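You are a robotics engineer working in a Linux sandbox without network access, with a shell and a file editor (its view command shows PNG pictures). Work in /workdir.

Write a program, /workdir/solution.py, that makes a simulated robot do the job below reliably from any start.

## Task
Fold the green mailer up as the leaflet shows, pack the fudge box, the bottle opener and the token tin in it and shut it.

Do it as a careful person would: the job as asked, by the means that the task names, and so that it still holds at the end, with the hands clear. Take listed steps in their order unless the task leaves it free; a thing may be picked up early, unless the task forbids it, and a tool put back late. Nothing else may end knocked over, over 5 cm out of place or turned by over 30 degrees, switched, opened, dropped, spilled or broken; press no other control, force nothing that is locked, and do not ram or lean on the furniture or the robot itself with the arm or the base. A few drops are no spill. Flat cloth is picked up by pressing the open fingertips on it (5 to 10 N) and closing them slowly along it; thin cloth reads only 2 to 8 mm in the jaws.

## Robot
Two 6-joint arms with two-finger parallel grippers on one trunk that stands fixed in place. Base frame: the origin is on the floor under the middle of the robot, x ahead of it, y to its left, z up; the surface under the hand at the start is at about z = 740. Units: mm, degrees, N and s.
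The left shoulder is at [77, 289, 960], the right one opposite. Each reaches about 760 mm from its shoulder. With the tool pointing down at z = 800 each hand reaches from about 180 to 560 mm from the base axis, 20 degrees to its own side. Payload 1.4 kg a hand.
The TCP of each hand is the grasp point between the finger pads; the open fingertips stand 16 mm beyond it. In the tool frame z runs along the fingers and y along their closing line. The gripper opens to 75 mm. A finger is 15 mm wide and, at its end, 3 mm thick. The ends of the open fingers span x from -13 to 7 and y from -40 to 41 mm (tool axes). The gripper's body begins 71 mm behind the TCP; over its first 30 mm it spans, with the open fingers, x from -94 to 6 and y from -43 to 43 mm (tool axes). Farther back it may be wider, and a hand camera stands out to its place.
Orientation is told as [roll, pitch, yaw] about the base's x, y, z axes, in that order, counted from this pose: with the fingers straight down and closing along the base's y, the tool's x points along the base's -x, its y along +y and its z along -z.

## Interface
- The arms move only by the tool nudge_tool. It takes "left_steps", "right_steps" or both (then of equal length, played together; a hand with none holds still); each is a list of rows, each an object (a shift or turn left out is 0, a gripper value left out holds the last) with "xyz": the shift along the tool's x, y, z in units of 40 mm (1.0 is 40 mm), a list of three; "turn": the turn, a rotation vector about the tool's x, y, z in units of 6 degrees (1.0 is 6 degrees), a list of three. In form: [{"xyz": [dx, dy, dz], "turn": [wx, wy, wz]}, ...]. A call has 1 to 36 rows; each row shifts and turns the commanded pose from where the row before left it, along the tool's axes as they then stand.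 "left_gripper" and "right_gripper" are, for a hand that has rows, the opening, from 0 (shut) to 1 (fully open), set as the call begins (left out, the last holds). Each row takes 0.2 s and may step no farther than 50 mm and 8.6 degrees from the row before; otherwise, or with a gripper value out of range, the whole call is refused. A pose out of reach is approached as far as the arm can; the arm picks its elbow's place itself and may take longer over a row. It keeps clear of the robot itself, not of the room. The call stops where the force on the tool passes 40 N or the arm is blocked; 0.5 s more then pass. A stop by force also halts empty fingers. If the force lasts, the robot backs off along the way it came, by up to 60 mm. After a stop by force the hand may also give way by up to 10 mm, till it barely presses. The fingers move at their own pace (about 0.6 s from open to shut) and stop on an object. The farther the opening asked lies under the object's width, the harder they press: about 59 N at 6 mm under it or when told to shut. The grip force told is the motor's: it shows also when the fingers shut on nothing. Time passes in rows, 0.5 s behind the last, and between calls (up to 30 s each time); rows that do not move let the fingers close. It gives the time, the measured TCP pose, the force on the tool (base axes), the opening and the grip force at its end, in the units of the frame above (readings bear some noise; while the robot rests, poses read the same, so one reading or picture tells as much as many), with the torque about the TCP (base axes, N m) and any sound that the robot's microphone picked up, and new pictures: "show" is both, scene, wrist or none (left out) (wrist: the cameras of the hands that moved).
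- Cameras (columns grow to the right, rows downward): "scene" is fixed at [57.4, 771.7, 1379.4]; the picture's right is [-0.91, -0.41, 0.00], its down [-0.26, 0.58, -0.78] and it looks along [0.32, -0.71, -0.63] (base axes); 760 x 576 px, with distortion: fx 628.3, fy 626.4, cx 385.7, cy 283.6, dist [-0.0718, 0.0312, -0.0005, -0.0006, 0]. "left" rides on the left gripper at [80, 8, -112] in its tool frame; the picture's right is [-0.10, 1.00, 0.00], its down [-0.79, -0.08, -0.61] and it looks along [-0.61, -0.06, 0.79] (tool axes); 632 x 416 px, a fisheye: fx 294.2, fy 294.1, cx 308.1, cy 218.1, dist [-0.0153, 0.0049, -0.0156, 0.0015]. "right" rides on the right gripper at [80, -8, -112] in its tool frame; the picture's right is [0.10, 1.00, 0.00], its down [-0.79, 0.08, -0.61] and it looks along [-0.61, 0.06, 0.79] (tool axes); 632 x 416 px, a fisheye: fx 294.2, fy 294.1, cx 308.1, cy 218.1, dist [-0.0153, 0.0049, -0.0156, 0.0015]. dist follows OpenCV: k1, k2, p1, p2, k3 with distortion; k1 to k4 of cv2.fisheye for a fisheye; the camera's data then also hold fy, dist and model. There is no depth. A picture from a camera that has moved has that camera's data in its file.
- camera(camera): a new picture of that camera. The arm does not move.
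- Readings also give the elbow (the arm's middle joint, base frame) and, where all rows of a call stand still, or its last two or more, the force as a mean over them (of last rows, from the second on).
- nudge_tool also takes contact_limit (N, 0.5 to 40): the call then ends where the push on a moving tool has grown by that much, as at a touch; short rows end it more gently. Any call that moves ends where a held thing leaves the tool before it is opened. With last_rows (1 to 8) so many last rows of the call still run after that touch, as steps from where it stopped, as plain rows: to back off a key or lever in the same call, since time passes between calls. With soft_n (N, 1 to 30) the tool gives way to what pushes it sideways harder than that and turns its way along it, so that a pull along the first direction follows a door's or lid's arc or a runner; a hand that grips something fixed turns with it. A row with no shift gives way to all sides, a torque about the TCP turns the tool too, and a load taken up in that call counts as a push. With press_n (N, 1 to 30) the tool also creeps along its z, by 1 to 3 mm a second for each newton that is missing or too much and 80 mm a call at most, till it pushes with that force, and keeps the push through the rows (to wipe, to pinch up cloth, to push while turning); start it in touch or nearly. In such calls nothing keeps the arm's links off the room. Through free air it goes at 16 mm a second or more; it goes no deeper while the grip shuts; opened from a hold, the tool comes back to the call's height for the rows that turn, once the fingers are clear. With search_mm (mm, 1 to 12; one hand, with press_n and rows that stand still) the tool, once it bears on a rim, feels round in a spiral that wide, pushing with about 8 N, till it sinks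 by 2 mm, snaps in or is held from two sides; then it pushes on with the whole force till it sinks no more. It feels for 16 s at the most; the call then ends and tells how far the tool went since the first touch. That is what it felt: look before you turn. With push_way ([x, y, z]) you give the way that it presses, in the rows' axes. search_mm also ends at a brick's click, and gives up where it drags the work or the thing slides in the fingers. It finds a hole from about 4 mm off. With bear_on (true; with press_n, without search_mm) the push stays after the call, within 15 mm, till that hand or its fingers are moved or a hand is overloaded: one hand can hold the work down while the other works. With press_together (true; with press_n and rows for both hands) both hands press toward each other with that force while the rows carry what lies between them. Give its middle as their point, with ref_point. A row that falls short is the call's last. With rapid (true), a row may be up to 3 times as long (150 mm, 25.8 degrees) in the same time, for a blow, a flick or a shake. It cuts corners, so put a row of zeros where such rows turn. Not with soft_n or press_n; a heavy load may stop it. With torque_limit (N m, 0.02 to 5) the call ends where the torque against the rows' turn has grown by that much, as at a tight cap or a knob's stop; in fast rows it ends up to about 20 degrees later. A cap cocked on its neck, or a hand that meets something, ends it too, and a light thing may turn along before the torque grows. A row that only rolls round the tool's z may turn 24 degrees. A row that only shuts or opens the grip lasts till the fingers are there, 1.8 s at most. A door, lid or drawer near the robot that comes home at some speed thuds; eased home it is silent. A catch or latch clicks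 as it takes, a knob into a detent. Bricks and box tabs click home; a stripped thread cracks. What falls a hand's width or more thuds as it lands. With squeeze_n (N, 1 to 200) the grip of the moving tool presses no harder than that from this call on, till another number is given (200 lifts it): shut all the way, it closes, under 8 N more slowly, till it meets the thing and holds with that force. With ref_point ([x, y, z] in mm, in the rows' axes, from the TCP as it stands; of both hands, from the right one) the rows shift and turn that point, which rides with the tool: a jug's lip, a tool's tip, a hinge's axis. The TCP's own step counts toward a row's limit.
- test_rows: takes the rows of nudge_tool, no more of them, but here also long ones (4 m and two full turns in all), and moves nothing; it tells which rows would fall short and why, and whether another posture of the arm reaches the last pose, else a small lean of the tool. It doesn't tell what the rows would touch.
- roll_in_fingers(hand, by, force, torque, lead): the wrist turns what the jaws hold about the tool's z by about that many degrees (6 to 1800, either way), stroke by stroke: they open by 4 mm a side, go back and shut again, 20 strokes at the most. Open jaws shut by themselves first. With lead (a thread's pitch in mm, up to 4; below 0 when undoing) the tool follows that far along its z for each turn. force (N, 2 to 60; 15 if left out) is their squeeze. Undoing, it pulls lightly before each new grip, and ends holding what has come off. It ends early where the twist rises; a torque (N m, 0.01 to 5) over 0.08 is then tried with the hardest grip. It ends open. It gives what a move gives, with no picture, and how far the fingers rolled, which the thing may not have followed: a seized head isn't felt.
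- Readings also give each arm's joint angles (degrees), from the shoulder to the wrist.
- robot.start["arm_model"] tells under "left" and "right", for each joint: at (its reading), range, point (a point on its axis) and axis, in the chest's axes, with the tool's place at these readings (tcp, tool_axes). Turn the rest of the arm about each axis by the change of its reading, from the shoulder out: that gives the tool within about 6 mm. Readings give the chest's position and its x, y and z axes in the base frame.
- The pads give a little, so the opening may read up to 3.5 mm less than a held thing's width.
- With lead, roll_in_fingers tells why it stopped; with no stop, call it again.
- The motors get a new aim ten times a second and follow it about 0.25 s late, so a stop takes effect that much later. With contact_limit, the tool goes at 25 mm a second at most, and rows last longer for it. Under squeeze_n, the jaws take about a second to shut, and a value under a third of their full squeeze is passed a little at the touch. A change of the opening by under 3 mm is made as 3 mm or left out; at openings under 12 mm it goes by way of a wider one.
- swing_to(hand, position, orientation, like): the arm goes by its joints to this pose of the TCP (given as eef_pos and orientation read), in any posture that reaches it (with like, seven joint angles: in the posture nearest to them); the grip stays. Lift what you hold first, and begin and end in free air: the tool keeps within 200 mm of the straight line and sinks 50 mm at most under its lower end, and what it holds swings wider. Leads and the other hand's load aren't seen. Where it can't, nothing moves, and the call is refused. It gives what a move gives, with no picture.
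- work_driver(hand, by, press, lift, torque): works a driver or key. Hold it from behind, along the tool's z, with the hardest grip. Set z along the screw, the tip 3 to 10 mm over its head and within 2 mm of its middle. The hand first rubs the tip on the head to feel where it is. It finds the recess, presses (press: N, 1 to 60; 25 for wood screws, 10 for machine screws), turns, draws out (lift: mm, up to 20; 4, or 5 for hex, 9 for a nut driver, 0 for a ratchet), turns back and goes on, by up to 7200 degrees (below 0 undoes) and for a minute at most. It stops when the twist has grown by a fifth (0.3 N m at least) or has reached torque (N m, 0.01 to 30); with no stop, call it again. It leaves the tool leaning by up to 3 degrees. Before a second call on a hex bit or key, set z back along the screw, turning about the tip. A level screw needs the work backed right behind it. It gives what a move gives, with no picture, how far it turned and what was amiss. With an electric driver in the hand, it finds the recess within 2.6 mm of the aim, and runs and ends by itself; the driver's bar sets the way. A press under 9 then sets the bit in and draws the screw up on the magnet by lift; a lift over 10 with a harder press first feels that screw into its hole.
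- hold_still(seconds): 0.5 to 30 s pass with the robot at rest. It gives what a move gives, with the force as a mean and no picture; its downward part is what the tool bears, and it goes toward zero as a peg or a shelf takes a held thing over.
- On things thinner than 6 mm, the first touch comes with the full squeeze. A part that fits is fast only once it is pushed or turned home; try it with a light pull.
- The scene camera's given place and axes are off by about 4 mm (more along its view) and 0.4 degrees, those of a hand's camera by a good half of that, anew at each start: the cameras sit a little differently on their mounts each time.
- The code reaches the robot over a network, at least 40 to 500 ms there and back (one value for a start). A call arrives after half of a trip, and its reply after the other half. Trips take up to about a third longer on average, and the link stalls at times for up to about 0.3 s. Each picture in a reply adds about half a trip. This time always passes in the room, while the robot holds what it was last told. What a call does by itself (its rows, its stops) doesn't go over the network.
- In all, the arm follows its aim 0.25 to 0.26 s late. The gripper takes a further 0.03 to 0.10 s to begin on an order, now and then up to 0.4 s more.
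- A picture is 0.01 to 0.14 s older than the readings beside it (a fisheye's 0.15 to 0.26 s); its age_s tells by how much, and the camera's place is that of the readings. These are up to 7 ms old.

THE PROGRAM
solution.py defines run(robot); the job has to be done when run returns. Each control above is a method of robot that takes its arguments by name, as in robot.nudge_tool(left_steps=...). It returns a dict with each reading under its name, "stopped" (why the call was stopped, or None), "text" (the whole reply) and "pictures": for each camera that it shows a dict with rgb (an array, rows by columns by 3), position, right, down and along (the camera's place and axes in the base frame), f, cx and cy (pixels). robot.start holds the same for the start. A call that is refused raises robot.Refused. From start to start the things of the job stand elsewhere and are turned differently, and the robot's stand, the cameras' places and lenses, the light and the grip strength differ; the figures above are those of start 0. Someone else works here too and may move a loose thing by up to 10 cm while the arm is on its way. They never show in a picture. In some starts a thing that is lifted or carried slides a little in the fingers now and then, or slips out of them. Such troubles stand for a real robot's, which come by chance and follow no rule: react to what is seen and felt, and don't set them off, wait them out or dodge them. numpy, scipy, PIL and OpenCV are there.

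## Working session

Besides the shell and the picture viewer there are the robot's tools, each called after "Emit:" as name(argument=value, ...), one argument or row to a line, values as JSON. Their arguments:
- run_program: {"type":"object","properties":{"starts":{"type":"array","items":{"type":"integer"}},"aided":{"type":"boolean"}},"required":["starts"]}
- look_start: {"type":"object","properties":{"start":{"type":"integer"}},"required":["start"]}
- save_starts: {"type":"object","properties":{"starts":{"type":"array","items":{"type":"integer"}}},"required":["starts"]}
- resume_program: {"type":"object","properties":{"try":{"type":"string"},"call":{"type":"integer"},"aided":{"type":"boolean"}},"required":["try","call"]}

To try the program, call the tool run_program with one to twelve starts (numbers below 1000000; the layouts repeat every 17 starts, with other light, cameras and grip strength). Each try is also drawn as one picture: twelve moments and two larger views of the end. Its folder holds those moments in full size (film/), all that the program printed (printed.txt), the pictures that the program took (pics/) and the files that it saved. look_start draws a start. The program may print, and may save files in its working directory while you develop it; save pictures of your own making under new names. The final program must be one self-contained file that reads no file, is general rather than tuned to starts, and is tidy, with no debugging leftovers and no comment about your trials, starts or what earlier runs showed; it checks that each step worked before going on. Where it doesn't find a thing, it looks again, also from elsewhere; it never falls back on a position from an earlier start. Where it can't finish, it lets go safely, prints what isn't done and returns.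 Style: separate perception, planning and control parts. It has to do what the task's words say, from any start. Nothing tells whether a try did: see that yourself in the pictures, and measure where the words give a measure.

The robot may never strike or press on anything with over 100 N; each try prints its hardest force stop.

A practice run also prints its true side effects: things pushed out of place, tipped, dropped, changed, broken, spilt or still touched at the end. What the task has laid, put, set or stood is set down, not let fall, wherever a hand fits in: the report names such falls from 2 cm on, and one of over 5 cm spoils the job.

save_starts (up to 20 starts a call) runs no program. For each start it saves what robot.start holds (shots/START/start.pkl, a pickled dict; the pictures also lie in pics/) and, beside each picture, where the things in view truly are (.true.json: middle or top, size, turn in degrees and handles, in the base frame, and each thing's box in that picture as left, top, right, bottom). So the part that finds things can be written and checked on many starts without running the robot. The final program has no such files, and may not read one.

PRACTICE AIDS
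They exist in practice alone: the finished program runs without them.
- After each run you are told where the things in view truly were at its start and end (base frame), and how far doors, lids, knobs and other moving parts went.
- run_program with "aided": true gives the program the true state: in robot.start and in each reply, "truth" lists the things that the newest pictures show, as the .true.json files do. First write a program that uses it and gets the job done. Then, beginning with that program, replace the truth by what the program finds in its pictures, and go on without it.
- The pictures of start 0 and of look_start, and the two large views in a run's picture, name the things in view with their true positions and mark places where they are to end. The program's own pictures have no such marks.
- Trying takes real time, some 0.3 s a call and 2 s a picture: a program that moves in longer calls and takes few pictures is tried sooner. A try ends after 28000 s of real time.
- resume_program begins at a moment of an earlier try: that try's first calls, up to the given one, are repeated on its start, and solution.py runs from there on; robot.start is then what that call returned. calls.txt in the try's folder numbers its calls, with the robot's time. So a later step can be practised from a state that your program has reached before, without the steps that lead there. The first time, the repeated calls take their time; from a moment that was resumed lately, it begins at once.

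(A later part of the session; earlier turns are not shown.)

```bash
cd /workdir; ./sg 055_start119 2 2 "M,front" | cut -c1-200; ./sg 055_start119 13 13 "M" | cut -c1-200; ./sg 055_start114 2 2 "M,front" | cut -c1-200
```

```text
== 13 pack the token tin 934.8
aside token tin [338 -228] True
approach token tin 0.52 [-3 -2 0 0 0 0]
   item err token tin [0.3 -1 25.5] z 748 tilt 0
947.7 at item [-5.6 -0.9 15.5] lag [2.8 1.9 -1.7] w 74.9 F [4 2] 
951 gripped [-6.2 0.2 15] lag [3.4 0.9 -1.2] w 51.8 F [4 3] 
TROUBLE the right hand cannot reach [ 380. -243.  810.]
963.9 SEEN [415.7 -1.5] -88.7 
   ERR [1.1 1.3 0.8] {'Lt': [90 94] 'Li': [90 86] 'Rt': [90 94] 'Ri': [90 86]}
approach token tin 0.92 [7 -1 0 0 0 0]
   item err token tin [2.3 2.2 25.5] z 748 tilt 0
978.2 at item [0.5 -1.7 5.1] lag [0.1 -1.3 0.4] w 74.2 F [3 2] 
981.8 gripped [-0.6 -1.7 4.3] lag [1.1 -1.2 1.2] w 51.2 F [2 4] 
in hand 0.72 [0 -2 0 -0 0 -0]
985.4 SEEN [414.9 -2.8] -88.5 
   ERR [0.4 0.1 0.9] {'Lt': [90 94] 'Rt': [90 94] 'Ri': [90 86]}
989.2 above [54.4 -7 91.6] lag [-0.3 4.3 2.6] w 51.2 F [3 6] 
999 in [56.1 12.1 33.3] lag [-2 1.6 3.3] w 51.2 F [1 4] 
1000.8 down [57.2 17.5 16.9] lag [-3.1 2.3 -2.6] w 51.2 F [2 7] 
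in box 0.75 [53.8 19.8 2.6] 80.0
   item err token tin [0.6 3.1 23.8] z 751 tilt 0
1012 SEEN [415.4 -2.4] -88.5 
   ERR [0.9 0.4 0.9] {'Lt': [90 94] 'Li': [90 86] 'Rt': [90 94] 'Ri': [90 86]}
== 14 crease the lid 1012.0
1020.7 creasing [16.4 87.2 219.1] lag [-1.4 -2.4 2.6] w 0 F [0 8] 
1022.6 creasing [18.8 25.8 216.4] lag [-3.8 -1.2 2.2] w 0 F [1 7] 
1024.4 creasing [18 -18 195.1] lag [-3 -6.5 0.8] w 0 F [0 8] M=[429 -2 742 -89 0]
1026 creasing [17.5 -56 159] lag [-2.5 -0.4 2.4] w 0 F [0 5] M=[429 -2 741 -89 0]
1027.5 creasing [13.2 -55.9 131.3] lag [1.8 5.5 -0.4] w 0 F [0 6] M=[430 -2 741 -89 0]
1029.1 creasing [15.7 -45.9 96.4] lag [-0.7 10.1 2.8] w 0 F [0 5] M=[446 0 741 -85 0]
1030.6 creasing [16.7 -50 67.7] lag [-1.7 15.5 6.8] w 0 F [1 5] 
1036.4 held 
1044.6 SEEN [436.5 0.1] -84.4 lid:52 tuck:20 Lw:-11 Rw:-11
   ERR [1 1.1 0.1] {'Lt': [90 95] 'Li': [90 85] 'Rt': [90 95]}
== 15 fold the wings 1044.6
1053.9 wing [126.5 6.1 110.9] lag [-4.5 1.6 2.3] w 70.3 F [5 5] M=[450 0 742 -84 0]
1053.9 wing [125.5 6.8 109.9] lag [-3.5 0.9 3.3] w 70.3 F [5 5] 
1057.2 wing [125.7 14.4 117.7] lag [-3.7 0.6 2.3] w 2 F [4 4] M=[444 -1 742 -90 0]
1057.2 wing [126.6 15.2 116.4] lag [-4.6 -0.2 3.6] w 2 F [4 4] 
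1059.6 wing [127 49.7 130.1] lag [-5 -4.5 4.3] w 2 F [6 7] M=[445 0 745 -90 4]
1059.6 wing [126.3 50 130.1] lag [-4.3 -4.8 4.3] w 2 F [6 7] 
1062.5 wing [114.8 21.9 125.3] lag [-5.3 -3 3.5] w 2 F [7 3] M=[445 7 742 -93 0]
1062.5 wing [109.3 13.5 125.4] lag [0.2 5.4 3.5] w 2.3 F [7 3] 
1065.4 wing [85.8 10.1 123.3] lag [-1.8 1 3.9] w 2 F [5 6] M=[451 1 741 -88 0]
1065.4 wing [82 16.5 121.8] lag [2 -5.4 5.4] w 2 F [5 6] 
1067.1 wing [84.6 -4.5 112.8] lag [-0.6 3.6 2.8] w 2 F [4 5] M=[445 -1 742 -89 0]
1067.1 wing [83.2 -0.6 112.7] lag [0.8 -0.3 2.9] w 2 F [4 5] 
1069.3 wing [85.6 -16.6 91.4] lag [0.2 2.7 2.7] w 2 F [5 2] M=[444 0 742 -89 0]
1069.3 wing [84.9 -15 90.3] lag [0.9 1.1 3.9] w 2 F [5 2] 
1071.9 let go [87.1 -48.2 102.3] lag [-2 -0.6 0.6] w 15.8 F [6 5] M=[444 0 741 -89 0]
1071.9 let go [88.8 -45.5 105.5] lag [-3.6 -2.4 0.4] w 16.2 F [6 5] 
1077.7 SEEN [431.5 -0.8] -89.1 lid:37 tuck:1 Lw:87 Rw:92
   ERR [2 0.1 0.3] {'Lt': [90 94] 'Li': [90 86] 'Rt': [90 94] 'Ri': [90 86] 'Rw': [92 87]}
== 16 crease the tuck 1077.7
1092.9 at start [-0.3 -32.7 199.2] lag [0.3 1 -2.8] w 0 F [3 10] M=[442 0 741 -90 0]
1094.8 steer [ 0.5 -0.2  0.3] [-4 -66.8 158.4] lag [4 -1.5 2.9] w 0 F [6 10] 
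1094.8 steer [-0.3 -0.   0.4] [-7.9 65.3 38.7] lag [-2.1 -0.3 3.3] w 0 F [6 10] 
1096.7 steer [ 0.6 -0.4 -0. ] [-1 -88.9 122.7] lag [1 -2.2 -3.2] w 0 F [3 10] 
1096.7 steer [-0.5 -0.   0.9] [-7.8 65 38] lag [-2.2 0 4] w 0 F [3 10] 
1098.6 steer [ 0.7 -0.7 -0.6] [-0.9 -98.6 77.4] lag [0.9 -2 -4.5] w 0 F [4 4] 
1098.6 steer [-0.9  0.2  1.3] [-6.7 62.9 38.4] lag [-3.3 2.1 3.6] w 0 F [4 4] 
1100 steer [ 0.8 -0.9 -0.9] [-0.8 -97.2 59.1] lag [0.8 -2.1 -2.5] w 0 F [7 2] 
1100 steer [-1.   0.6  1.7] [-9.6 62 39] lag [-0.4 3 2.9] w 0 F [7 2] 
1101.3 steer [ 1.  -1.1 -1.3] [-1.6 -94.1 52.3] lag [1.6 -1.3 -3.4] w 0 F [9 6] 
1101.3 steer [-0.6  1.   1.9] [-12.7 61.2 40] lag [2.7 3.8 2] w 0 F [9 6] 
1102.6 steer [ 1.  -1.4 -1.8] [-0.4 -87.6 47.2] lag [0.4 -2.3 -4.4] w 0 F [11 7] M=[444 0 742 -89 0]
1102.6 steer [-0.1  1.2  2. ] [-14.8 63.8 41.1] lag [4.8 1.2 0.9] w 0 F [11 7] 
1103.9 steer [ 1.2 -1.2 -2.4] [-1.4 -86.4 45.1] lag [1.4 1.1 -5] w 0 F [17 3] 
1103.9 steer [0.5 1.4 2.1] [-14.8 63.3 41] lag [4.8 1.7 0.9] w 0 F [17 3] 
1105.2 steer [ 1.4 -1.1 -3. ] [-1.3 -84.9 44.4] lag [1.3 0.8 -5.4] w 0 F [16 10] 
1105.2 steer [1.1 1.5 2.2] [-14.8 64 41.5] lag [4.8 1 0.5] w 0 F [16 10] 
1111.1 held M=[444 -1 742 -89 0]
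1119.8 SEEN [430.2 0.4] -89.2 lid:67 tuck:30
   ERR [0.6 2.3 0.3] {'Lt': [90 94] 'Li': [90 86] 'Rt': [90 94] 'Rw': [92 88]}
== 17 tuck the lid in 1119.8
1130.8 at start [9 -107.8 85.3] lag [0.1 2.5 0.5] w 0 F [6 11] M=[442 -1 741 -90 0]
1132.3 steer [ 0.6 -0.6 -0.8] [3.9 -96.1 92.1] lag [5.1 -5.1 -6.4] w 0 F [10 6] M=[444 1 741 -91 0]
1132.3 steer [0.  0.1 0.6] [-10.1 64 37.3] lag [0.1 1 4.7] w 0 F [10 6] 
1133.6 steer [ 1.5 -1.  -1.1] [1.5 -93 88.3] lag [7.5 -3 -2.8] w 0 F [9 11] M=[446 4 741 -91 0]
1133.6 steer [ 0.2 -0.1  1.1] [-12 66.4 37.8] lag [2 -1.4 4.2] w 0 F [9 11] 
1134.8 steer [ 2.4 -0.7 -1. ] [1.9 -91.8 84.6] lag [7.1 2.4 0.8] w 0 F [10 9] 
1134.8 steer [ 0.5 -0.2  1.5] [-12 66.3 38] lag [2 -1.3 4] w 0 F [10 9] 
1136 steer [ 3.   0.2 -0.6] [1.4 -88.9 82] lag [7.6 7.2 3.4] w 0 F [11 11] M=[447 4 741 -91 0]
1136 steer [ 0.8 -0.5  2. ] [-12.8 67.8 38.2] lag [2.8 -2.7 3.8] w 0 F [11 11] 
1137.3 steer [ 3.   0.3 -0.7] [1.7 -73.3 86.4] lag [7.2 0.6 -0.8] w 0 F [12 11] M=[447 5 741 -91 0]
1137.3 steer [ 1.2 -0.9  2.4] [-13.1 68.2 38.3] lag [3.1 -3.2 3.7] w 0 F [12 11] 
1138.5 steer [ 3.  -0.1 -0.6] [1.8 -61.4 80.1] lag [7.1 -3 0.8] w 0 F [9 14] 
1138.5 steer [ 1.6 -1.3  2.9] [-13.1 67.8 38.5] lag [3.1 -2.8 3.5] w 0 F [9 14] 
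1144.4 held M=[446 5 741 -91 0]
1146.7 released [10.4 -109.4 125.8] lag [-1.3 -0.6 -0.7] w 0 F [6 3] M=[445 5 741 -91 0]
1150.2 SEEN [431.1 13.6] -90.9 lid:47 tuck:36
   ERR [0.5 9.6 0.6] {'tuck': [36 57] 'Lt': [90 94] 'Li': [90 86] 'Rt': [90 94] 'Rw': [92 88]}
1157.6 at face [-4.5 -47.5 156.2] lag [2 0.9 1.3] w 48.5 F [3 8] M=[444 5 741 -91 0]
1158.8 steer [0.5 0.1 0.5] [-6.4 -47.5 142.3] lag [3.9 0.8 4.4] w 48.5 F [4 8] 
1158.8 steer [0.1 0.1 0.4] [-10.7 64.4 39] lag [0.7 0.6 3] w 0 F [4 8] 
1160.3 steer [1.  0.1 0.5] [-7.3 -41.1 129.5] lag [4.8 -0.2 -0.6] w 48.5 F [5 3] 
1160.3 steer [0.2 0.2 0.7] [-11 64 38.9] lag [1 1 3.1] w 0 F [5 3] 
1161.6 steer [1.7 0.2 0.6] [-8.1 -35.6 117.9] lag [5.7 0.8 1.6] w 48.5 F [9 8] 
1161.6 steer [0.4 0.2 1. ] [-11.5 64.5 39.4] lag [1.5 0.5 2.6] w 0 F [9 8] 
1163 steer [2.  0.3 0.6] [-4.2 -27.2 111.5] lag [2.1 1.1 -0.5] w 48.5 F [9 9] M=[445 6 741 -92 0]
1163 steer [0.6 0.2 1.3] [-12.1 65.4 39.6] lag [2.1 -0.4 2.4] w 0 F [9 9] 
1164.2 steer [2.2 0.5 0.7] [-3.9 -24.9 102] lag [1.9 2 1] w 48.5 F [8 8] 
1164.2 steer [0.9 0.2 1.6] [-12 65.2 39.7] lag [2 -0.2 2.3] w 0 F [8 8] 
1165.5 steer [2.4 0.7 1.1] [-3.3 -26.7 86.9] lag [1.4 1.3 3.2] w 48.5 F [5 6] 
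1165.5 steer [1.1 0.1 1.9] [-11.6 65.2 39.6] lag [1.6 -0.2 2.4] w 0 F [5 6] 
1167.2 steer [2.5 0.8 1.2] [-3.3 -29.3 79.6] lag [1.4 0.9 1.3] w 48.5 F [4 6] 
1167.2 steer [1.2 0.1 2.2] [-11.4 65.6 39.7] lag [1.4 -0.6 2.3] w 0 F [4 6] 
1168.8 steer [ 0.5 -0.6  0.7] [-2.5 -30.9 77.2] lag [4.2 -5.1 5.4] w 58.4 F [5 8] M=[443 6 741 -92 0]
1168.8 steer [ 0.  -0.2  0.3] [-10.3 66.3 39.3] lag [0.3 -1.3 2.7] w 0 F [5 8] 
1170.6 steer [ 0.7 -1.3  0.9] [-0.9 -32.8 81.3] lag [1.9 -6.1 2.4] w 58.4 F [6 7] 
1170.6 steer [ 0.1 -0.3  0.6] [-10.8 65.9 39.4] lag [0.8 -0.9 2.6] w 0 F [6 7] 
1172.2 steer [ 1.  -2.1  1.3] [-1.7 -35.4 78.5] lag [2 -6 2.9] w 58.4 F [7 5] 
1172.2 steer [ 0.2 -0.2  0.9] [-10.3 64.4 39.5] lag [0.3 0.6 2.5] w 0 F [7 5] 
1173.7 steer [ 1.1 -2.5  1.9] [-1.2 -39.1 71.7] lag [1.1 -4 5.1] w 58.4 F [6 4] 
1173.7 steer [ 0.2 -0.1  1.2] [-10.2 64.4 39.7] lag [0.2 0.6 2.3] w 0 F [6 4] 
1174.9 steer [ 1.2 -3.   2.3] [-1.1 -39.7 66.9] lag [0.7 -4 3.5] w 58.4 F [8 3] 
1174.9 steer [0.1 0.1 1.3] [-9.4 63.4 41.1] lag [-0.6 1.6 0.9] w 0 F [8 3] 
1183.5 SEEN [429.4 6.9] -91.5 lid:91 tuck:88
   ERR [0.8 1.9 1] {'Lt': [90 94] 'Li': [90 86] 'Rt': [90 94] 'Ri': [90 86] 'Rw': [92 89]}
== 18 shut the lid 1183.5
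== 99 end 1183.5
```

```bash
cd /workdir; cat sg; ./sg 054_start91 17 17 "M,lid,tuck flap" | cut -c1-190
```

```text
#!/bin/bash
# ./sg RUN_start FROM TO keys : stage log
./lg2 $1 "$4" | sed -n "/^== $2/,/^== $3/p" | grep -vE "^fit|^\[" | sed -E 's/ back ear=/be=/g;s/ front ear=/fe=/g;s/ outer=/o=/g;s/ top=/t=/g;s/ inner=/i=/g;s/ lid wing=/w=/g;s/ flap//;s/ cpu [0-9.]+//;s/stopped in row//;s/the force on the tool passed its limit at//;s/\(the readings.*//' | grep -v ^STOP
== 17 tuck the lid in 893.3
905.5 at start [10.6 -107.8 83.4] lag [-1.5 2.4 1.9] w 0 F [6 11] Lw=88.5 M=[435 2 741 -90 0] Rw=88.5 lid=67.7 tuck=31.1
906.5 steer [ 0.4 -0.7 -0.5] [5.6 -95.2 89.2] lag [3.5 -6.1 -4] w 0 F [10 12] Lw=88.3 M=[438 4 741 -91 0] Rw=88.3 lid=59.8 tuck=48.2
906.5 steer [0.  0.2 0.7] [-10.2 63.7 36.5] lag [0.2 1.3 5.5] w 0 F [10 12] 
907.6 steer [ 1.1 -1.1 -0.5] [3.2 -93 85.3] lag [5.8 -3.1 -0.1] w 0 F [11 11] M=[439 5 741 -91 0] lid=59.7 tuck=52.9
907.6 steer [0.2 0.2 1.2] [-11.7 64.5 37.2] lag [1.7 0.5 4.8] w 0 F [11 11] 
908.7 steer [ 1.8 -0.8 -0.2] [3.1 -91.8 82.7] lag [5.9 2.4 2.5] w 0 F [10 10] M=[439 6 741 -91 0] tuck=56.2
908.7 steer [0.4 0.3 1.8] [-11.8 64.7 37.3] lag [1.8 0.3 4.7] w 0 F [10 10] 
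909.9 steer [ 2.6 -0.   0.3] [2.7 -88.3 80.9] lag [6.3 6.6 4.4] w 0 F [11 5] M=[440 6 741 -91 0] lid=58.4 tuck=62.0
909.9 steer [0.7 0.3 2.4] [-12.1 65.1 37.2] lag [2.1 -0.1 4.8] w 0 F [11 5] 
911 steer [ 3.  -0.2  0.2] [3.3 -71.6 86.3] lag [5.6 -1.1 -0.7] w 0 F [10 4] Lw=88.1 M=[441 7 741 -91 0] Rw=88.1 lid=50.1 tuck=80.9
911 steer [1.  0.1 2.9] [-12.4 66.4 37.3] lag [2.4 -1.4 4.7] w 0 F [10 4] 
912 steer [ 3.  -0.3  0.4] [3.8 -63.2 79.5] lag [5.1 -1.3 1.4] w 0 F [9 6] Lw=88 Rw=88 lid=49.3 tuck=93.2
912 steer [ 1.3 -0.1  3. ] [-12.5 66.3 37.6] lag [2.5 -1.3 4.4] w 0 F [9 6] 
917.7 held M=[440 6 742 -91 0] lid=48.4 tuck=95.5
919.7 released [11.3 -106.4 125.5] lag [-2.2 -3.6 -0.4] w 0 F [6 3] M=[439 6 741 -91 0] lid=49.8 tuck=54.7
922.9 SEEN [430.5 10.9] -91.4 lid:47 tuck:32
   ERR [0.4 8.1 0.2] {'tuck': [32 55] 'Lt': [90 94] 'Li': [90 86] 'Ri': [93 86] 'Rw': [92 88]}
930.9 SEEN [429.8 3.7] -92.1 lid:46 tuck:59
   ERR [0.7 0.9 0.5] {'tuck': [59 55] 'Lt': [90 94] 'Li': [90 86] 'Ri': [93 86] 'Rw': [92 88]}
940.6 at start [10.4 -87 110] lag [-1.4 5.1 2.5] w 0 F [7 10] M=[437 6 741 -92 0] lid=49.4 tuck=57.4
941.9 steer [ 0.5 -1.4 -0.6] [4.9 -69 111.2] lag [4 -11.7 -5.4] w 0 F [8 11] M=[437 9 741 -93 0] Rw=87.5 lid=40.2 tuck=79.5
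941.9 steer [0.3 0.4 0.4] [-12.9 61.3 39] lag [2.9 3.7 3] w 0 F [8 11] 
943 steer [ 0.9 -3.  -1.3] [5.4 -65.7 104.9] lag [3.6 -13.2 -5.5] w 0 F [6 6] Lw=87.4 M=[436 9 741 -93 0] Rw=87.4 lid=40 tuck=86.6
943 steer [0.7 1.  0.7] [-12.8 60.7 38.9] lag [2.8 4.3 3.1] w 0 F [6 6] 
944.1 steer [ 1.3 -3.  -1.1] [5.2 -70.2 91.3] lag [3.7 -6.2 1.9] w 0 F [7 2] Lw=87.9 Rw=87.9 lid=45.4 tuck=87.8
944.1 steer [1.  1.5 1.1] [-12.4 60.2 38.8] lag [2.4 4.8 3.2] w 0 F [7 2] 
945.1 steer [ 1.7 -2.9 -0.9] [5.5 -67.2 86] lag [3.4 -6 1.5] w 0 F [9 2] lid=46.1 tuck=93.3
945.1 steer [1.3 2.1 1.2] [-12.6 60.7 41.2] lag [2.6 4.3 0.8] w 0 F [9 2] 
946.2 steer [ 2.1 -2.9 -0.9] [5.5 -64.8 83.2] lag [3.4 -4.4 0.4] w 0 F [8 7] Rw=88 lid=46.5 tuck=96.6
946.2 steer [1.6 2.5 1.3] [-12.6 61 41.4] lag [2.6 4 0.6] w 0 F [8 7] 
947.3 steer [ 2.5 -2.9 -0.5] [5.4 -63.2 78.2] lag [3.5 -1.3 2.8] w 0 F [8 4] Lw=88 lid=47.7 tuck=100.4
947.3 steer [1.9 3.  1.4] [-12.3 61.3 41.3] lag [2.3 3.7 0.7] w 0 F [8 4] 
953 held lid=48
954.9 released [10.5 -107.3 124.2] lag [-1.5 -2.7 0.8] w 0 F [6 2] lid=48.7 tuck=59.0
958 SEEN [429.4 22.3] -93.6 lid:44 tuck:54
   ERR [2.2 16.5 0] {'lid': [44 49] 'tuck': [54 59] 'Lt': [90 94] 'Li': [90 86] 'Ri': [93 86] 'Rw': [92 88]}
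963.3 at face [-1.4 -41.4 157.6] lag [-1.1 -0.7 2.2] w 48 F [3 3] 
964.4 steer [0.1 0.  0.6] [-3.1 -42.2 144.1] lag [0.6 0.4 5] w 48 F [3 9] M=[435 9 741 -93 0] lid=50.2 tuck=62.8
964.4 steer [ 0.1  0.5 -0.2] [-10.9 61.2 43.3] lag [0.9 3.8 -1.3] w 0 F [3 9] 
965.6 steer [ 0.1 -0.1  0.8] [-3 -40.3 127.4] lag [0.5 -1 1.5] w 48 F [5 10] Lw=88.1 Rw=88.1 lid=53.9 tuck=80.9
965.6 steer [ 0.4  0.7 -0.1] [-12.2 62.7 41.2] lag [2.2 2.3 0.8] w 0 F [5 10] 
966.6 steer [ 0.4 -0.1  1. ] [-4.4 -34.7 117.3] lag [2 -0 2.2] w 48 F [9 4] Lw=88.2 M=[435 10 741 -93 0] lid=55.7 tuck=96.1
966.6 steer [0.6 1.  0. ] [-12.3 62.5 41.2] lag [2.3 2.5 0.8] w 0 F [9 4] 
967.9 steer [ 0.7 -0.1  1. ] [-4.8 -25.9 111.7] lag [2.7 -0.3 -0.7] w 48 F [10 9] M=[437 10 741 -94 0] Rw=88.2 lid=56.1 tuck=110.3
967.9 steer [1.  1.2 0.1] [-12.6 63.5 41.6] lag [2.6 1.5 0.4] w 0 F [10 9] 
968.9 steer [1.  0.2 1.3] [-4.5 -25.8 100.6] lag [2.6 2.9 2.4] w 48 F [9 2] Lw=88.3 Rw=88.3 lid=61.3 tuck=113.2
968.9 steer [1.2 1.4 0.2] [-12.4 63.4 41.4] lag [2.4 1.6 0.6] w 0 F [9 2] 
970.1 steer [1.1 0.6 1.4] [-2.7 -28 88.5] lag [0.8 2.6 1.5] w 48 F [5 6] Lw=88.5 Rw=88.5 lid=68.4 tuck=111.3
970.1 steer [1.5 1.6 0.2] [-12.3 63.5 41.5] lag [2.3 1.5 0.5] w 0 F [5 6] 
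971.2 steer [1.3 0.9 1.9] [-3.4 -31.4 77.3] lag [1.5 3 3.6] w 48 F [5 4] Lw=88.6 Rw=88.6 lid=74.2 tuck=105.6
971.2 steer [1.7 1.7 0.3] [-11.8 63.7 41.1] lag [1.8 1.3 0.9] w 0 F [5 4] 
972.7 steer [ 0.3 -0.3  0.8] [-0.9 -33.1 76] lag [2.6 -2.9 6.6] w 57.8 F [6 2] M=[434 10 741 -93 0] tuck=99.8
972.7 steer [0.1 0.2 0.1] [-11.1 63.4 41] lag [1.1 1.6 1] w 0 F [6 2] 
974.1 steer [ 0.  -0.4  1.3] [3.1 -38.1 79.3] lag [-2.2 -0.8 4.4] w 58.1 F [6 5] M=[433 9 741 -93 0] tuck=100.0
974.1 steer [0.1 0.5 0.2] [-9.5 62.1 41.2] lag [-0.5 2.9 0.8] w 0 F [6 5] 
975.6 steer [-0.2 -0.9  1.3] [2.5 -37.7 81.5] lag [-2.2 -3.7 -0.1] w 58.1 F [8 5] lid=74.3
975.6 steer [ 0.2  0.7 -0. ] [-11.2 63.8 43.8] lag [1.2 1.2 -1.8] w 0 F [8 5] 
976.8 steer [-0.5 -1.2  1.9] [1.8 -40.5 71.5] lag [-2 -2.6 5.3] w 58.1 F [6 2] Lw=88.9 Rw=88.9 lid=85.8 tuck=93.2
976.8 steer [ 0.3  0.7 -0.3] [-10.3 64.9 44.4] lag [0.3 0.1 -2.4] w 0 F [6 2] 
977.9 steer [-0.7 -1.6  2.4] [2 -40.8 66.7] lag [-2.4 -2.9 3.7] w 58.1 F [7 2] Lw=89 Rw=89 lid=91.4 tuck=88.2
977.9 steer [ 0.3  0.7 -0.6] [-10.6 65 44.3] lag [0.6 -0 -2.3] w 0 F [7 2] 
986 SEEN [426.4 6.3] -93 lid:82 tuck:90
   ERR [2.2 0.4 0.6] {'Lt': [90 94] 'Li': [90 86] 'Ri': [93 86] 'Rw': [92 89]}
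== 18 shut the lid 986.0
992.1 shutting [-1 -32.3 81.6] lag [1 0.3 3.4] w 0 F [3 2] 
993.4 shutting [-5.5 -37.7 63.1] lag [5.5 5.7 8.9] w 0 F [5 2] 
994.6 shutting [-5.2 -38 61.8] lag [5.2 6 2.2] w 0 F [15 2] 
1000.2 held tuck=88.1
1007.4 SEEN [426.8 6.6] -92.9 lid:91
   ERR [2.6 0.7 0.7] {'Lt': [90 93] 'Li': [90 86] 'Ri': [93 86] 'Rw': [92 89]}
== 99 end 1007.4
```

```bash
cd /workdir; ./sg 055_start119 02 03 "M,front" | cut -c1-170;  ./sg 055_start114 02 03 "M,front" | cut -c1-170; ./sg 054_start92 02 03 "M,front" | cut -c1-170 | head -8; ./sg 054_start93 04 05 "M,back" | cut -c1-170 | head -8
```

```text
== 02 loosen the front wall 289.6
300.6 landed [31.8 -89 2.4] lag [-1.8 -0.1 -1] w 74.9 F [7 9] M=[408 1 741 6 0]
301.8 gathered [31.7 -88.7 2.4] lag [-1.7 -0.4 -1] w 67 F [6 10] M=[408 0 742 6 0]
306.1 shut [33 -88.6 -0.3] lag [-3 -0.1 1.7] w 61.1 F [6 23] 
308 tilted [34 -84.1 15.3] lag [-4 -1.2 1.9] w 59.1 F [5 17] front=4.0
310.2 again [31.6 -98.2 2.7] lag [-1.7 5.6 -0.1] w 74.9 F [6 18] 
313.2 shut [32.3 -91.5 1.4] lag [-2.3 2.8 1.2] w 61.1 F [5 22] M=[409 -1 742 6 0]
315.6 tilted [31.2 -81.1 21.6] lag [-1.2 -0.5 1.6] w 60.4 F [5 16] front=4.4
319.3 pinched [27.3 -111 85.1] lag [2.7 4.4 -1.9] w 74.9 F [5 7] M=[408 -2 742 6 0] front=4.7
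322.3 SEEN [392.9 -3.1] 6.1 front:3
   ERR [-0.6 -0.4 0.6] {}
330.9 landed [31.3 -90.1 2.5] lag [-1.3 1 -1.1] w 74.9 F [5 11] 
332.1 gathered [31.1 -88.4 2.5] lag [-1.1 -0.7 -1.1] w 67 F [5 11] M=[408 -3 742 6 0]
336 shut [31.4 -88.5 0] lag [-1.4 0.1 1.4] w 64.7 F [4 22] front=4.6
338.4 tilted [32.9 -83.1 16] lag [-2.9 -1.9 1.3] w 60.1 F [5 17] M=[408 -2 741 6 0] front=27.3
340.6 again [35.2 -98.4 3] lag [-5.2 6 -0.4] w 74.9 F [4 16] M=[408 -2 742 6 0] front=8.2
343.3 shut [36.2 -91.3 1.1] lag [-6.2 2.9 1.5] w 61.7 F [4 23] M=[408 -3 742 6 0] front=6.9
345.6 tilted [35.7 -80.9 21.8] lag [-5.7 -0.4 1.5] w 61.1 F [4 17] front=7.3
349.3 pinched [26.5 -106.6 83.9] lag [3.5 0.3 -0.7] w 74.9 F [3 6] front=7.5
352.2 SEEN [393.9 -4.2] 6.4 front:5
   ERR [0.4 -0.5 0.9] {}
363.4 landed [29.6 -88.4 2.5] lag [0.4 -0.7 -1.1] w 74.9 F [2 11] 
364.6 gathered [29.4 -87.2 2.6] lag [0.6 -1.9 -1.2] w 67.7 F [2 11] M=[408 -4 742 7 0]
373 shut [29.9 -86.9 0.4] lag [0.1 -0.3 1] w 65.3 F [2 22] front=7.6
375.3 tilted [30.6 -82.1 15.9] lag [-0.6 -1.8 1.4] w 61.1 F [0 17] M=[408 -3 741 6 0] front=34.5
377.6 again [29.2 -95.3 2.6] lag [0.7 4.1 0] w 74.9 F [1 15] M=[408 -3 742 6 0] front=12.9
380.1 shut [30.1 -88 1.6] lag [-0.1 0.8 1] w 61.7 F [0 21] M=[408 -4 742 7 0]
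382.3 tilted [31 -78.5 22.1] lag [-1 -1.6 1.1] w 61.4 F [1 16] front=13.0
385.9 pinched [29.4 -109.5 84.6] lag [0.5 4.4 -1.4] w 74.9 F [1 6] M=[408 -5 742 6 0]
388.7 SEEN [394.9 -7.5] 6.1 front:10
   ERR [1.4 -1.8 0.6] {'back': [-3 0]}
== 03 loosen the tuck 388.7
== 02 loosen the front wall 257.3
269.4 landed [31.3 -88.4 3.3] lag [-1.3 -0.7 -1.9] w 74.8 F [6 9] M=[375 -3 741 -5 0]
271.4 gathered [31.2 -89.1 3] lag [-1.2 0 -1.6] w 66.5 F [5 9] M=[375 -3 742 -5 0]
280 shut [32.1 -89.5 1.5] lag [-2.1 0.4 -0] w 65.8 F [4 22] 
282 tilted [32.3 -85.1 18.3] lag [-2.3 -0.6 -1.1] w 64.5 F [4 15] M=[375 -3 741 -5 0] front=30.0
284.3 again [31.6 -95.8 3.3] lag [-1.6 2.6 -0.7] w 75 F [4 16] front=9.1
TROUBLE  1 (right hand):  40 N 
296.5 SEEN [373.1 -4.6] -5.9 front:9
   ERR [2.8 -0.5 -0.9] {}
305.9 landed [30.8 -88.2 3.3] lag [-0.8 -0.9 -1.9] w 74.8 F [2 9] front=9.5
307.2 gathered [30.8 -87.6 3.3] lag [-0.8 -1.5 -1.9] w 68 F [2 9] M=[375 -3 742 -5 0]
312.4 shut [31.7 -90.1 2.1] lag [-1.7 2.5 -0.7] w 62.2 F [2 20] front=10.5
314.4 tilted [31.7 -85.4 18.2] lag [-1.7 1.2 -0.9] w 60.8 F [1 15] M=[375 -3 741 -5 0] front=39.6
316.7 again [31.4 -97.3 3.6] lag [-1.4 5.7 -1] w 74.5 F [2 16] M=[375 -3 742 -5 0] front=14.6
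319.6 shut [31.6 -91.4 3.2] lag [-1.6 3.8 -0.6] w 61.5 F [2 21] M=[376 -4 742 -5 0]
321.9 tilted [32.2 -83.6 24.5] lag [-2.2 3.2 -1.2] w 60.8 F [1 13] front=18.4
325.6 pinched [28.6 -105.6 80.5] lag [1.4 0.1 2.7] w 74.8 F [1 7] M=[375 -4 742 -5 0] front=17.1
328.6 SEEN [372.2 -5.8] -5.9 front:16
   ERR [1.9 -0.8 -0.9] {}
== 03 loosen the tuck 328.6
== 02 loosen the front wall 222.5
TROUBLE  2 (right hand):  40 N 
237.2 SEEN [435.5 1.1] 4.9 front:1
   ERR [0.7 0 -0.1] {}
245.8 landed [29.4 -89.1 6] lag [0.6 0 -4.6] w 74.6 F [5 11] M=[431 5 741 5 0]
246.7 gathered [28.9 -87.4 5.9] lag [1.1 -1.6 -4.5] w 68.6 F [5 10] M=[432 5 742 5 0]
250.5 shut [28.6 -89.8 4.7] lag [1.4 2.4 -3.2] w 62.7 F [5 23] 
252.1 tilted [30 -84.3 19.5] lag [-0 0.3 -2.2] w 61 F [6 18] M=[432 5 741 5 0] front=28.5
== 04 raise the back wall 338.2
TROUBLE  5 (left hand):  40 N 
364 SEEN [385.9 0.1] 3.8 front:19 back:3 lid:-4 tuck:24 Lbe:-1 Rbe:0
   ERR [-0.9 -0.4 0.2] {'lid': [-4 0] 'tuck': [24 19]}
375.3 under [1.7 280.6 4.5] lag [-1.7 1.4 0.5] w 0 F [6 23] M=[392 -4 741 3 0]
379.3 raised [-0.1 169.1 185.9] lag [0.1 -4.4 2.5] w 0 F [4 24] back=45.7
382.2 slid [2.8 86.3 74.8] lag [-2.8 2.6 -8.5] w 0 F [6 22] back=63.7
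384.2 pushed [7.8 16.2 45] lag [-7.8 5.8 -6.8] w 0 F [13 23] Lbe=-2.8 M=[393 -4 741 3 0] Rbe=-2.9 back=136.7
```

Emit:
run_program(
  starts=[111,112,113,118],
  aided=true,
)

```text
start 111: the program ran to its end; ended at 1146 s after 607 calls; force stops 0; side effects: none; picture: runs/056_start111/film.png
truly, at the start (base frame, mm): green mailer middle [465.0, -42.0, 741.0], turned -127.0 degrees; fudge box middle [629.0, 309.0, 748.0], turned -124.0 degrees; green mailer inside top [468.0, -44.0, 743.0], turned -127.0 degrees; bottle opener middle [508.0, -359.0, 748.0], turned 39.0 degrees; token tin middle [377.0, -327.0, 748.0], turned -23.0 degrees; green mailer right inner wall middle [346.0, -201.0, 741.0], turned to 0.0 degrees (shut 90.0, open 0.0); green mailer right wall top middle [367.0, -174.0, 741.0], turned to 0.0 degrees (shut 90.0, open 0.0); green mailer right outer wall middle [387.0, -146.0, 741.0], turned to -0.0 degrees (shut 90.0, open 0.0); green mailer right back ear middle [464.0, -192.0, 741.0], turned to 0.0 degrees (shut 90.0, open 0.0); green mailer right front ear middle [321.0, -86.0, 741.0], turned to -0.0 degrees (shut 90.0, open 0.0); green mailer right lid wing middle [544.0, -238.0, 741.0], turned to 0.0 degrees (shut 90.0, open 0.0); green mailer front wall middle [392.0, 12.0, 741.0], turned to 0.0 degrees (shut 90.0, open 0.0); green mailer back wall middle [538.0, -96.0, 741.0], turned to -0.0 degrees (shut 90.0, open 0.0); green mailer left front ear middle [466.0, 109.0, 741.0], turned to -0.0 degrees (shut 90.0, open 0.0); green mailer lid middle [609.0, -149.0, 741.0], turned to -0.0 degrees (shut 90.0, open 0.0); green mailer tuck flap middle [677.0, -199.0, 741.0], turned to -0.0 degrees (shut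 90.0, open 0.0)
truly, at the end (base frame, mm): green mailer left wall top middle [439.0, 95.0, 804.0], turned to 93.7 degrees (shut 90.0, open 0.0); green mailer right wall top middle [431.0, -95.0, 804.0], turned to 93.3 degrees (shut 90.0, open 0.0); green mailer left outer wall middle [439.0, 99.0, 773.0], turned to 89.6 degrees (shut 90.0, open 0.0); green mailer left lid wing middle [440.0, 87.0, 779.0], turned to 89.0 degrees (shut 90.0, open 0.0); green mailer left inner wall middle [439.0, 91.0, 773.0], turned to 85.6 degrees (shut 90.0, open 0.0); green mailer right outer wall middle [430.0, -98.0, 773.0], turned to 89.6 degrees (shut 90.0, open 0.0); green mailer right lid wing middle [432.0, -87.0, 779.0], turned to 89.0 degrees (shut 90.0, open 0.0); green mailer right inner wall middle [431.0, -91.0, 773.0], turned to 86.1 degrees (shut 90.0, open 0.0); green mailer lid middle [435.0, 0.0, 802.0], turned to 91.4 degrees (shut 90.0, open 0.0); green mailer front wall middle [376.0, 3.0, 773.0], turned to 89.3 degrees (shut 90.0, open 0.0); green mailer tuck flap middle [379.0, 3.0, 772.0], turned to 88.2 degrees (shut 90.0, open 0.0); green mailer back wall middle [493.0, -2.0, 773.0], turned to 90.9 degrees (shut 90.0, open 0.0)
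truly, parts that move: green mailer right inner wall turns from 90 (shut) to 0 (open) degrees: 0 at the start, 0 to 110.4 on the way, 86.1 at the end; green mailer right wall top turns from 90 (shut) to 0 (open) degrees: 0 at the start, -0.2 to 98.7 on the way, 93.3 at the end; green mailer right outer wall turns from 90 (shut) to 0 (open) degrees: -0 at the start, -0.1 to 90.4 on the way, 89.6 at the end; green mailer right back ear turns from 90 (shut) to 0 (open) degrees: 0 at the start, -74.8 to 146.4 on the way, 89.5 at the end; green mailer right front ear turns from 90 (shut) to 0 (open) degrees: -0 at the start, -64.3 to 148.1 on the way, 89.5 at the end; green mailer right lid wing turns from 90 (shut) to 0 (open) degrees: 0 at the start, -24.9 to 95 on the way, 89 at the end; green mailer front wall turns from 90 (shut) to 0 (open) degrees: 0 at the start, -0.1 to 159.8 on the way, 89.3 at the end; green mailer back wall turns from 90 (shut) to 0 (open) degrees: -0 at the start, -0 to 160.2 on the way, 90.9 at the end
done 1144

start 112: the program ran to its end; ended at 999 s after 596 calls; force stops 0; side effects: none; picture: runs/056_start112/film.png
truly, at the start (base frame, mm): green mailer middle [324.0, -12.0, 741.0], turned -110.0 degrees; fudge box middle [531.0, 264.0, 748.0], turned 11.0 degrees; green mailer inside top [328.0, -13.0, 743.0], turned -110.0 degrees; bottle opener middle [663.0, -306.0, 748.0], turned -46.0 degrees; token tin middle [442.0, -341.0, 748.0], turned -125.0 degrees; green mailer left outer wall middle [369.0, 110.0, 741.0], turned to -0.0 degrees (shut 90.0, open 0.0); green mailer left front ear middle [283.0, 133.0, 741.0], turned to -0.0 degrees (shut 90.0, open 0.0); green mailer left wall top middle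 [381.0, 143.0, 741.0], turned to 0.0 degrees (shut 90.0, open 0.0); green mailer left inner wall middle [393.0, 175.0, 741.0], turned to 0.0 degrees (shut 90.0, open 0.0); green mailer front wall middle [239.0, 20.0, 741.0], turned to 0.0 degrees (shut 90.0, open 0.0); green mailer left back ear middle [450.0, 71.0, 741.0], turned to 0.0 degrees (shut 90.0, open 0.0); green mailer back wall middle [409.0, -43.0, 741.0], turned to -0.0 degrees (shut 90.0, open 0.0); green mailer right inner wall middle [254.0, -198.0, 741.0], turned to 0.0 degrees (shut 90.0, open 0.0); green mailer right wall top middle [266.0, -166.0, 741.0], turned to 0.0 degrees (shut 90.0, open 0.0); green mailer right outer wall middle [278.0, -134.0, 741.0], turned to -0.0 degrees (shut 90.0, open 0.0); green mailer right back ear middle [365.0, -157.0, 741.0], turned to 0.0 degrees (shut 90.0, open 0.0)
truly, at the end (base frame, mm): green mailer left wall top middle [431.0, 99.0, 804.0], turned to 94.6 degrees (shut 90.0, open 0.0); green mailer right wall top middle [429.0, -91.0, 804.0], turned to 93.6 degrees (shut 90.0, open 0.0); green mailer left outer wall middle [431.0, 102.0, 773.0], turned to 89.6 degrees (shut 90.0, open 0.0); green mailer left lid wing middle [432.0, 91.0, 779.0], turned to 89.0 degrees (shut 90.0, open 0.0); green mailer left inner wall middle [431.0, 95.0, 773.0], turned to 84.7 degrees (shut 90.0, open 0.0); green mailer right outer wall middle [429.0, -95.0, 773.0], turned to 89.6 degrees (shut 90.0, open 0.0); green mailer right lid wing middle [430.0, -84.0, 779.0], turned to 89.0 degrees (shut 90.0, open 0.0); green mailer right inner wall middle [429.0, -88.0, 773.0], turned to 85.7 degrees (shut 90.0, open 0.0); green mailer lid middle [431.0, 4.0, 802.0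], turned to 91.2 degrees (shut 90.0, open 0.0); green mailer front wall middle [371.0, 4.0, 773.0], turned to 89.2 degrees (shut 90.0, open 0.0); green mailer tuck flap middle [374.0, 4.0, 772.0], turned to 88.3 degrees (shut 90.0, open 0.0); green mailer back wall middle [489.0, 3.0, 773.0], turned to 91.1 degrees (shut 90.0, open 0.0)
truly, parts that move: green mailer left outer wall turns from 90 (shut) to 0 (open) degrees: -0 at the start, -0 to 90.4 on the way, 89.6 at the end; green mailer left front ear turns from 90 (shut) to 0 (open) degrees: -0 at the start, -64.9 to 149 on the way, 89.5 at the end; green mailer left wall top turns from 90 (shut) to 0 (open) degrees: 0 at the start, -0.2 to 99.7 on the way, 94.6 at the end; green mailer left inner wall turns from 90 (shut) to 0 (open) degrees: 0 at the start, -0.1 to 107 on the way, 84.7 at the end; green mailer front wall turns from 90 (shut) to 0 (open) degrees: 0 at the start, 0 to 160.2 on the way, 89.2 at the end; green mailer left back ear turns from 90 (shut) to 0 (open) degrees: 0 at the start, -78.3 to 147.2 on the way, 89.5 at the end; green mailer back wall turns from 90 (shut) to 0 (open) degrees: -0 at the start, -0.1 to 161.3 on the way, 91.1 at the end; green mailer right inner wall turns from 90 (shut) to 0 (open) degrees: 0 at the start, 0 to 110.5 on the way, 85.7 at the end
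done 999

start 113: the program ran to its end; ended at 1057 s after 571 calls; force stops 0; side effects: none; picture: runs/056_start113/film.png
truly, at the start (base frame, mm): green mailer middle [427.0, 99.0, 741.0], turned -111.0 degrees; fudge box middle [590.0, 409.0, 748.0], turned -154.0 degrees; green mailer inside top [431.0, 97.0, 743.0], turned -111.0 degrees; bottle opener middle [382.0, -332.0, 748.0], turned -71.0 degrees; token tin middle [284.0, -234.0, 748.0], turned -24.0 degrees; green mailer front wall middle [343.0, 131.0, 741.0], turned to 0.0 degrees (shut 90.0, open 0.0); green mailer right front ear middle [300.0, 18.0, 741.0], turned to -0.0 degrees (shut 90.0, open 0.0); green mailer right inner wall middle [356.0, -87.0, 741.0], turned to 0.0 degrees (shut 90.0, open 0.0); green mailer left front ear middle [387.0, 244.0, 741.0], turned to -0.0 degrees (shut 90.0, open 0.0); green mailer right wall top middle [368.0, -55.0, 741.0], turned to 0.0 degrees (shut 90.0, open 0.0); green mailer right outer wall middle [380.0, -23.0, 741.0], turned to -0.0 degrees (shut 90.0, open 0.0); green mailer left outer wall middle [473.0, 220.0, 741.0], turned to -0.0 degrees (shut 90.0, open 0.0); green mailer right back ear middle [467.0, -46.0, 741.0], turned to 0.0 degrees (shut 90.0, open 0.0); green mailer back wall middle [511.0, 66.0, 741.0], turned to -0.0 degrees (shut 90.0, open 0.0); green mailer left wall top middle [486.0, 253.0, 741.0], turned to 0.0 degrees (shut 90.0, open 0.0); green mailer left inner wall middle [498.0, 285.0, 741.0], turned to 0.0 degrees (shut 90.0, open 0.0)
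truly, at the end (base frame, mm): green mailer left wall top middle [440.0, 97.0, 804.0], turned to 94.6 degrees (shut 90.0, open 0.0); green mailer right wall top middle [435.0, -93.0, 804.0], turned to 93.4 degrees (shut 90.0, open 0.0); green mailer left outer wall middle [440.0, 101.0, 773.0], turned to 89.6 degrees (shut 90.0, open 0.0); green mailer right outer wall middle [435.0, -96.0, 773.0], turned to 89.6 degrees (shut 90.0, open 0.0); green mailer left lid wing middle [440.0, 90.0, 779.0], turned to 89.0 degrees (shut 90.0, open 0.0); green mailer right lid wing middle [436.0, -85.0, 779.0], turned to 89.0 degrees (shut 90.0, open 0.0); green mailer left inner wall middle [440.0, 94.0, 773.0], turned to 84.8 degrees (shut 90.0, open 0.0); green mailer right inner wall middle [436.0, -89.0, 773.0], turned to 85.9 degrees (shut 90.0, open 0.0); green mailer lid middle [438.0, 2.0, 802.0], turned to 91.1 degrees (shut 90.0, open 0.0); green mailer front wall middle [378.0, 4.0, 773.0], turned to 89.1 degrees (shut 90.0, open 0.0); green mailer tuck flap middle [381.0, 4.0, 772.0], turned to 88.5 degrees (shut 90.0, open 0.0); green mailer back wall middle [496.0, 1.0, 773.0], turned to 91.2 degrees (shut 90.0, open 0.0)
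truly, parts that move: green mailer front wall turns from 90 (shut) to 0 (open) degrees: 0 at the start, 0 to 162.1 on the way, 89.1 at the end; green mailer right front ear turns from 90 (shut) to 0 (open) degrees: -0 at the start, -73.3 to 149.3 on the way, 89.5 at the end; green mailer right inner wall turns from 90 (shut) to 0 (open) degrees: 0 at the start, 0 to 111.4 on the way, 85.9 at the end; green mailer left front ear turns from 90 (shut) to 0 (open) degrees: -0 at the start, -73.3 to 151.5 on the way, 89.5 at the end; green mailer right wall top turns from 90 (shut) to 0 (open) degrees: 0 at the start, 0 to 98.6 on the way, 93.4 at the end; green mailer right outer wall turns from 90 (shut) to 0 (open) degrees: -0 at the start, -0 to 90.4 on the way, 89.6 at the end; green mailer left outer wall turns from 90 (shut) to 0 (open) degrees: -0 at the start, -0.1 to 90.4 on the way, 89.6 at the end; green mailer right back ear turns from 90 (shut) to 0 (open) degrees: 0 at the start, -78.4 to 144.4 on the way, 90 at the end
done 1056

start 118: the program ran to its end; ended at 1029 s after 592 calls; force stops 0; side effects: none; picture: runs/056_start118/film.png
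truly, at the start (base frame, mm): green mailer middle [448.0, 8.0, 741.0], turned -94.0 degrees; fudge box middle [599.0, 433.0, 748.0], turned 173.0 degrees; green mailer inside top [452.0, 7.0, 743.0], turned -94.0 degrees; bottle opener middle [699.0, -274.0, 748.0], turned -14.0 degrees; token tin middle [587.0, -212.0, 748.0], turned 62.0 degrees; green mailer left front ear middle [367.0, 134.0, 741.0], turned to -0.0 degrees (shut 90.0, open 0.0); green mailer front wall middle [358.0, 13.0, 741.0], turned to -0.0 degrees (shut 90.0, open 0.0); green mailer left outer wall middle [456.0, 137.0, 741.0], turned to -0.0 degrees (shut 90.0, open 0.0); green mailer left wall top middle [459.0, 172.0, 741.0], turned to 0.0 degrees (shut 90.0, open 0.0); green mailer left inner wall middle [461.0, 206.0, 741.0], turned to 0.0 degrees (shut 90.0, open 0.0); green mailer left back ear middle [545.0, 123.0, 741.0], turned to 0.0 degrees (shut 90.0, open 0.0); green mailer right front ear middle [351.0, -108.0, 741.0], turned to -0.0 degrees (shut 90.0, open 0.0); green mailer back wall middle [538.0, 2.0, 741.0], turned to -0.0 degrees (shut 90.0, open 0.0); green mailer right outer wall middle [440.0, -122.0, 741.0], turned to -0.0 degrees (shut 90.0, open 0.0); green mailer right inner wall middle [435.0, -191.0, 741.0], turned to 0.0 degrees (shut 90.0, open 0.0); green mailer left lid wing middle [635.0, 106.0, 741.0], turned to 0.0 degrees (shut 90.0, open 0.0)
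truly, at the end (base frame, mm): green mailer left wall top middle [443.0, 95.0, 804.0], turned to 93.4 degrees (shut 90.0, open 0.0); green mailer right wall top middle [431.0, -95.0, 804.0], turned to 91.8 degrees (shut 90.0, open 0.0); green mailer left outer wall middle [443.0, 99.0, 773.0], turned to 89.6 degrees (shut 90.0, open 0.0); green mailer left lid wing middle [443.0, 87.0, 779.0], turned to 89.0 degrees (shut 90.0, open 0.0); green mailer left inner wall middle [443.0, 91.0, 773.0], turned to 85.9 degrees (shut 90.0, open 0.0); green mailer right outer wall middle [431.0, -98.0, 773.0], turned to 89.6 degrees (shut 90.0, open 0.0); green mailer right lid wing middle [433.0, -87.0, 779.0], turned to 89.0 degrees (shut 90.0, open 0.0); green mailer right inner wall middle [431.0, -91.0, 773.0], turned to 87.5 degrees (shut 90.0, open 0.0); green mailer lid middle [438.0, 0.0, 802.0], turned to 91.5 degrees (shut 90.0, open 0.0); green mailer front wall middle [378.0, 4.0, 773.0], turned to 89.5 degrees (shut 90.0, open 0.0); green mailer tuck flap middle [381.0, 4.0, 772.0], turned to 88.1 degrees (shut 90.0, open 0.0); green mailer back wall middle [496.0, -3.0, 773.0], turned to 90.8 degrees (shut 90.0, open 0.0)
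truly, parts that move: green mailer left front ear turns from 90 (shut) to 0 (open) degrees: -0 at the start, -70.9 to 149.8 on the way, 89.5 at the end; green mailer front wall turns from 90 (shut) to 0 (open) degrees: -0 at the start, -0 to 161.6 on the way, 89.5 at the end; green mailer left outer wall turns from 90 (shut) to 0 (open) degrees: -0 at the start, -1.7 to 90.4 on the way, 89.6 at the end; green mailer left wall top turns from 90 (shut) to 0 (open) degrees: 0 at the start, -0.2 to 99.6 on the way, 93.4 at the end; green mailer left inner wall turns from 90 (shut) to 0 (open) degrees: 0 at the start, -0.1 to 109.3 on the way, 85.9 at the end; green mailer left back ear turns from 90 (shut) to 0 (open) degrees: 0 at the start, -77.7 to 143.4 on the way, 89.5 at the end; green mailer right front ear turns from 90 (shut) to 0 (open) degrees: -0 at the start, -70.9 to 146.9 on the way, 89.5 at the end; green mailer back wall turns from 90 (shut) to 0 (open) degrees: -0 at the start, -0.1 to 161.1 on the way, 90.8 at the end
done 1028
```

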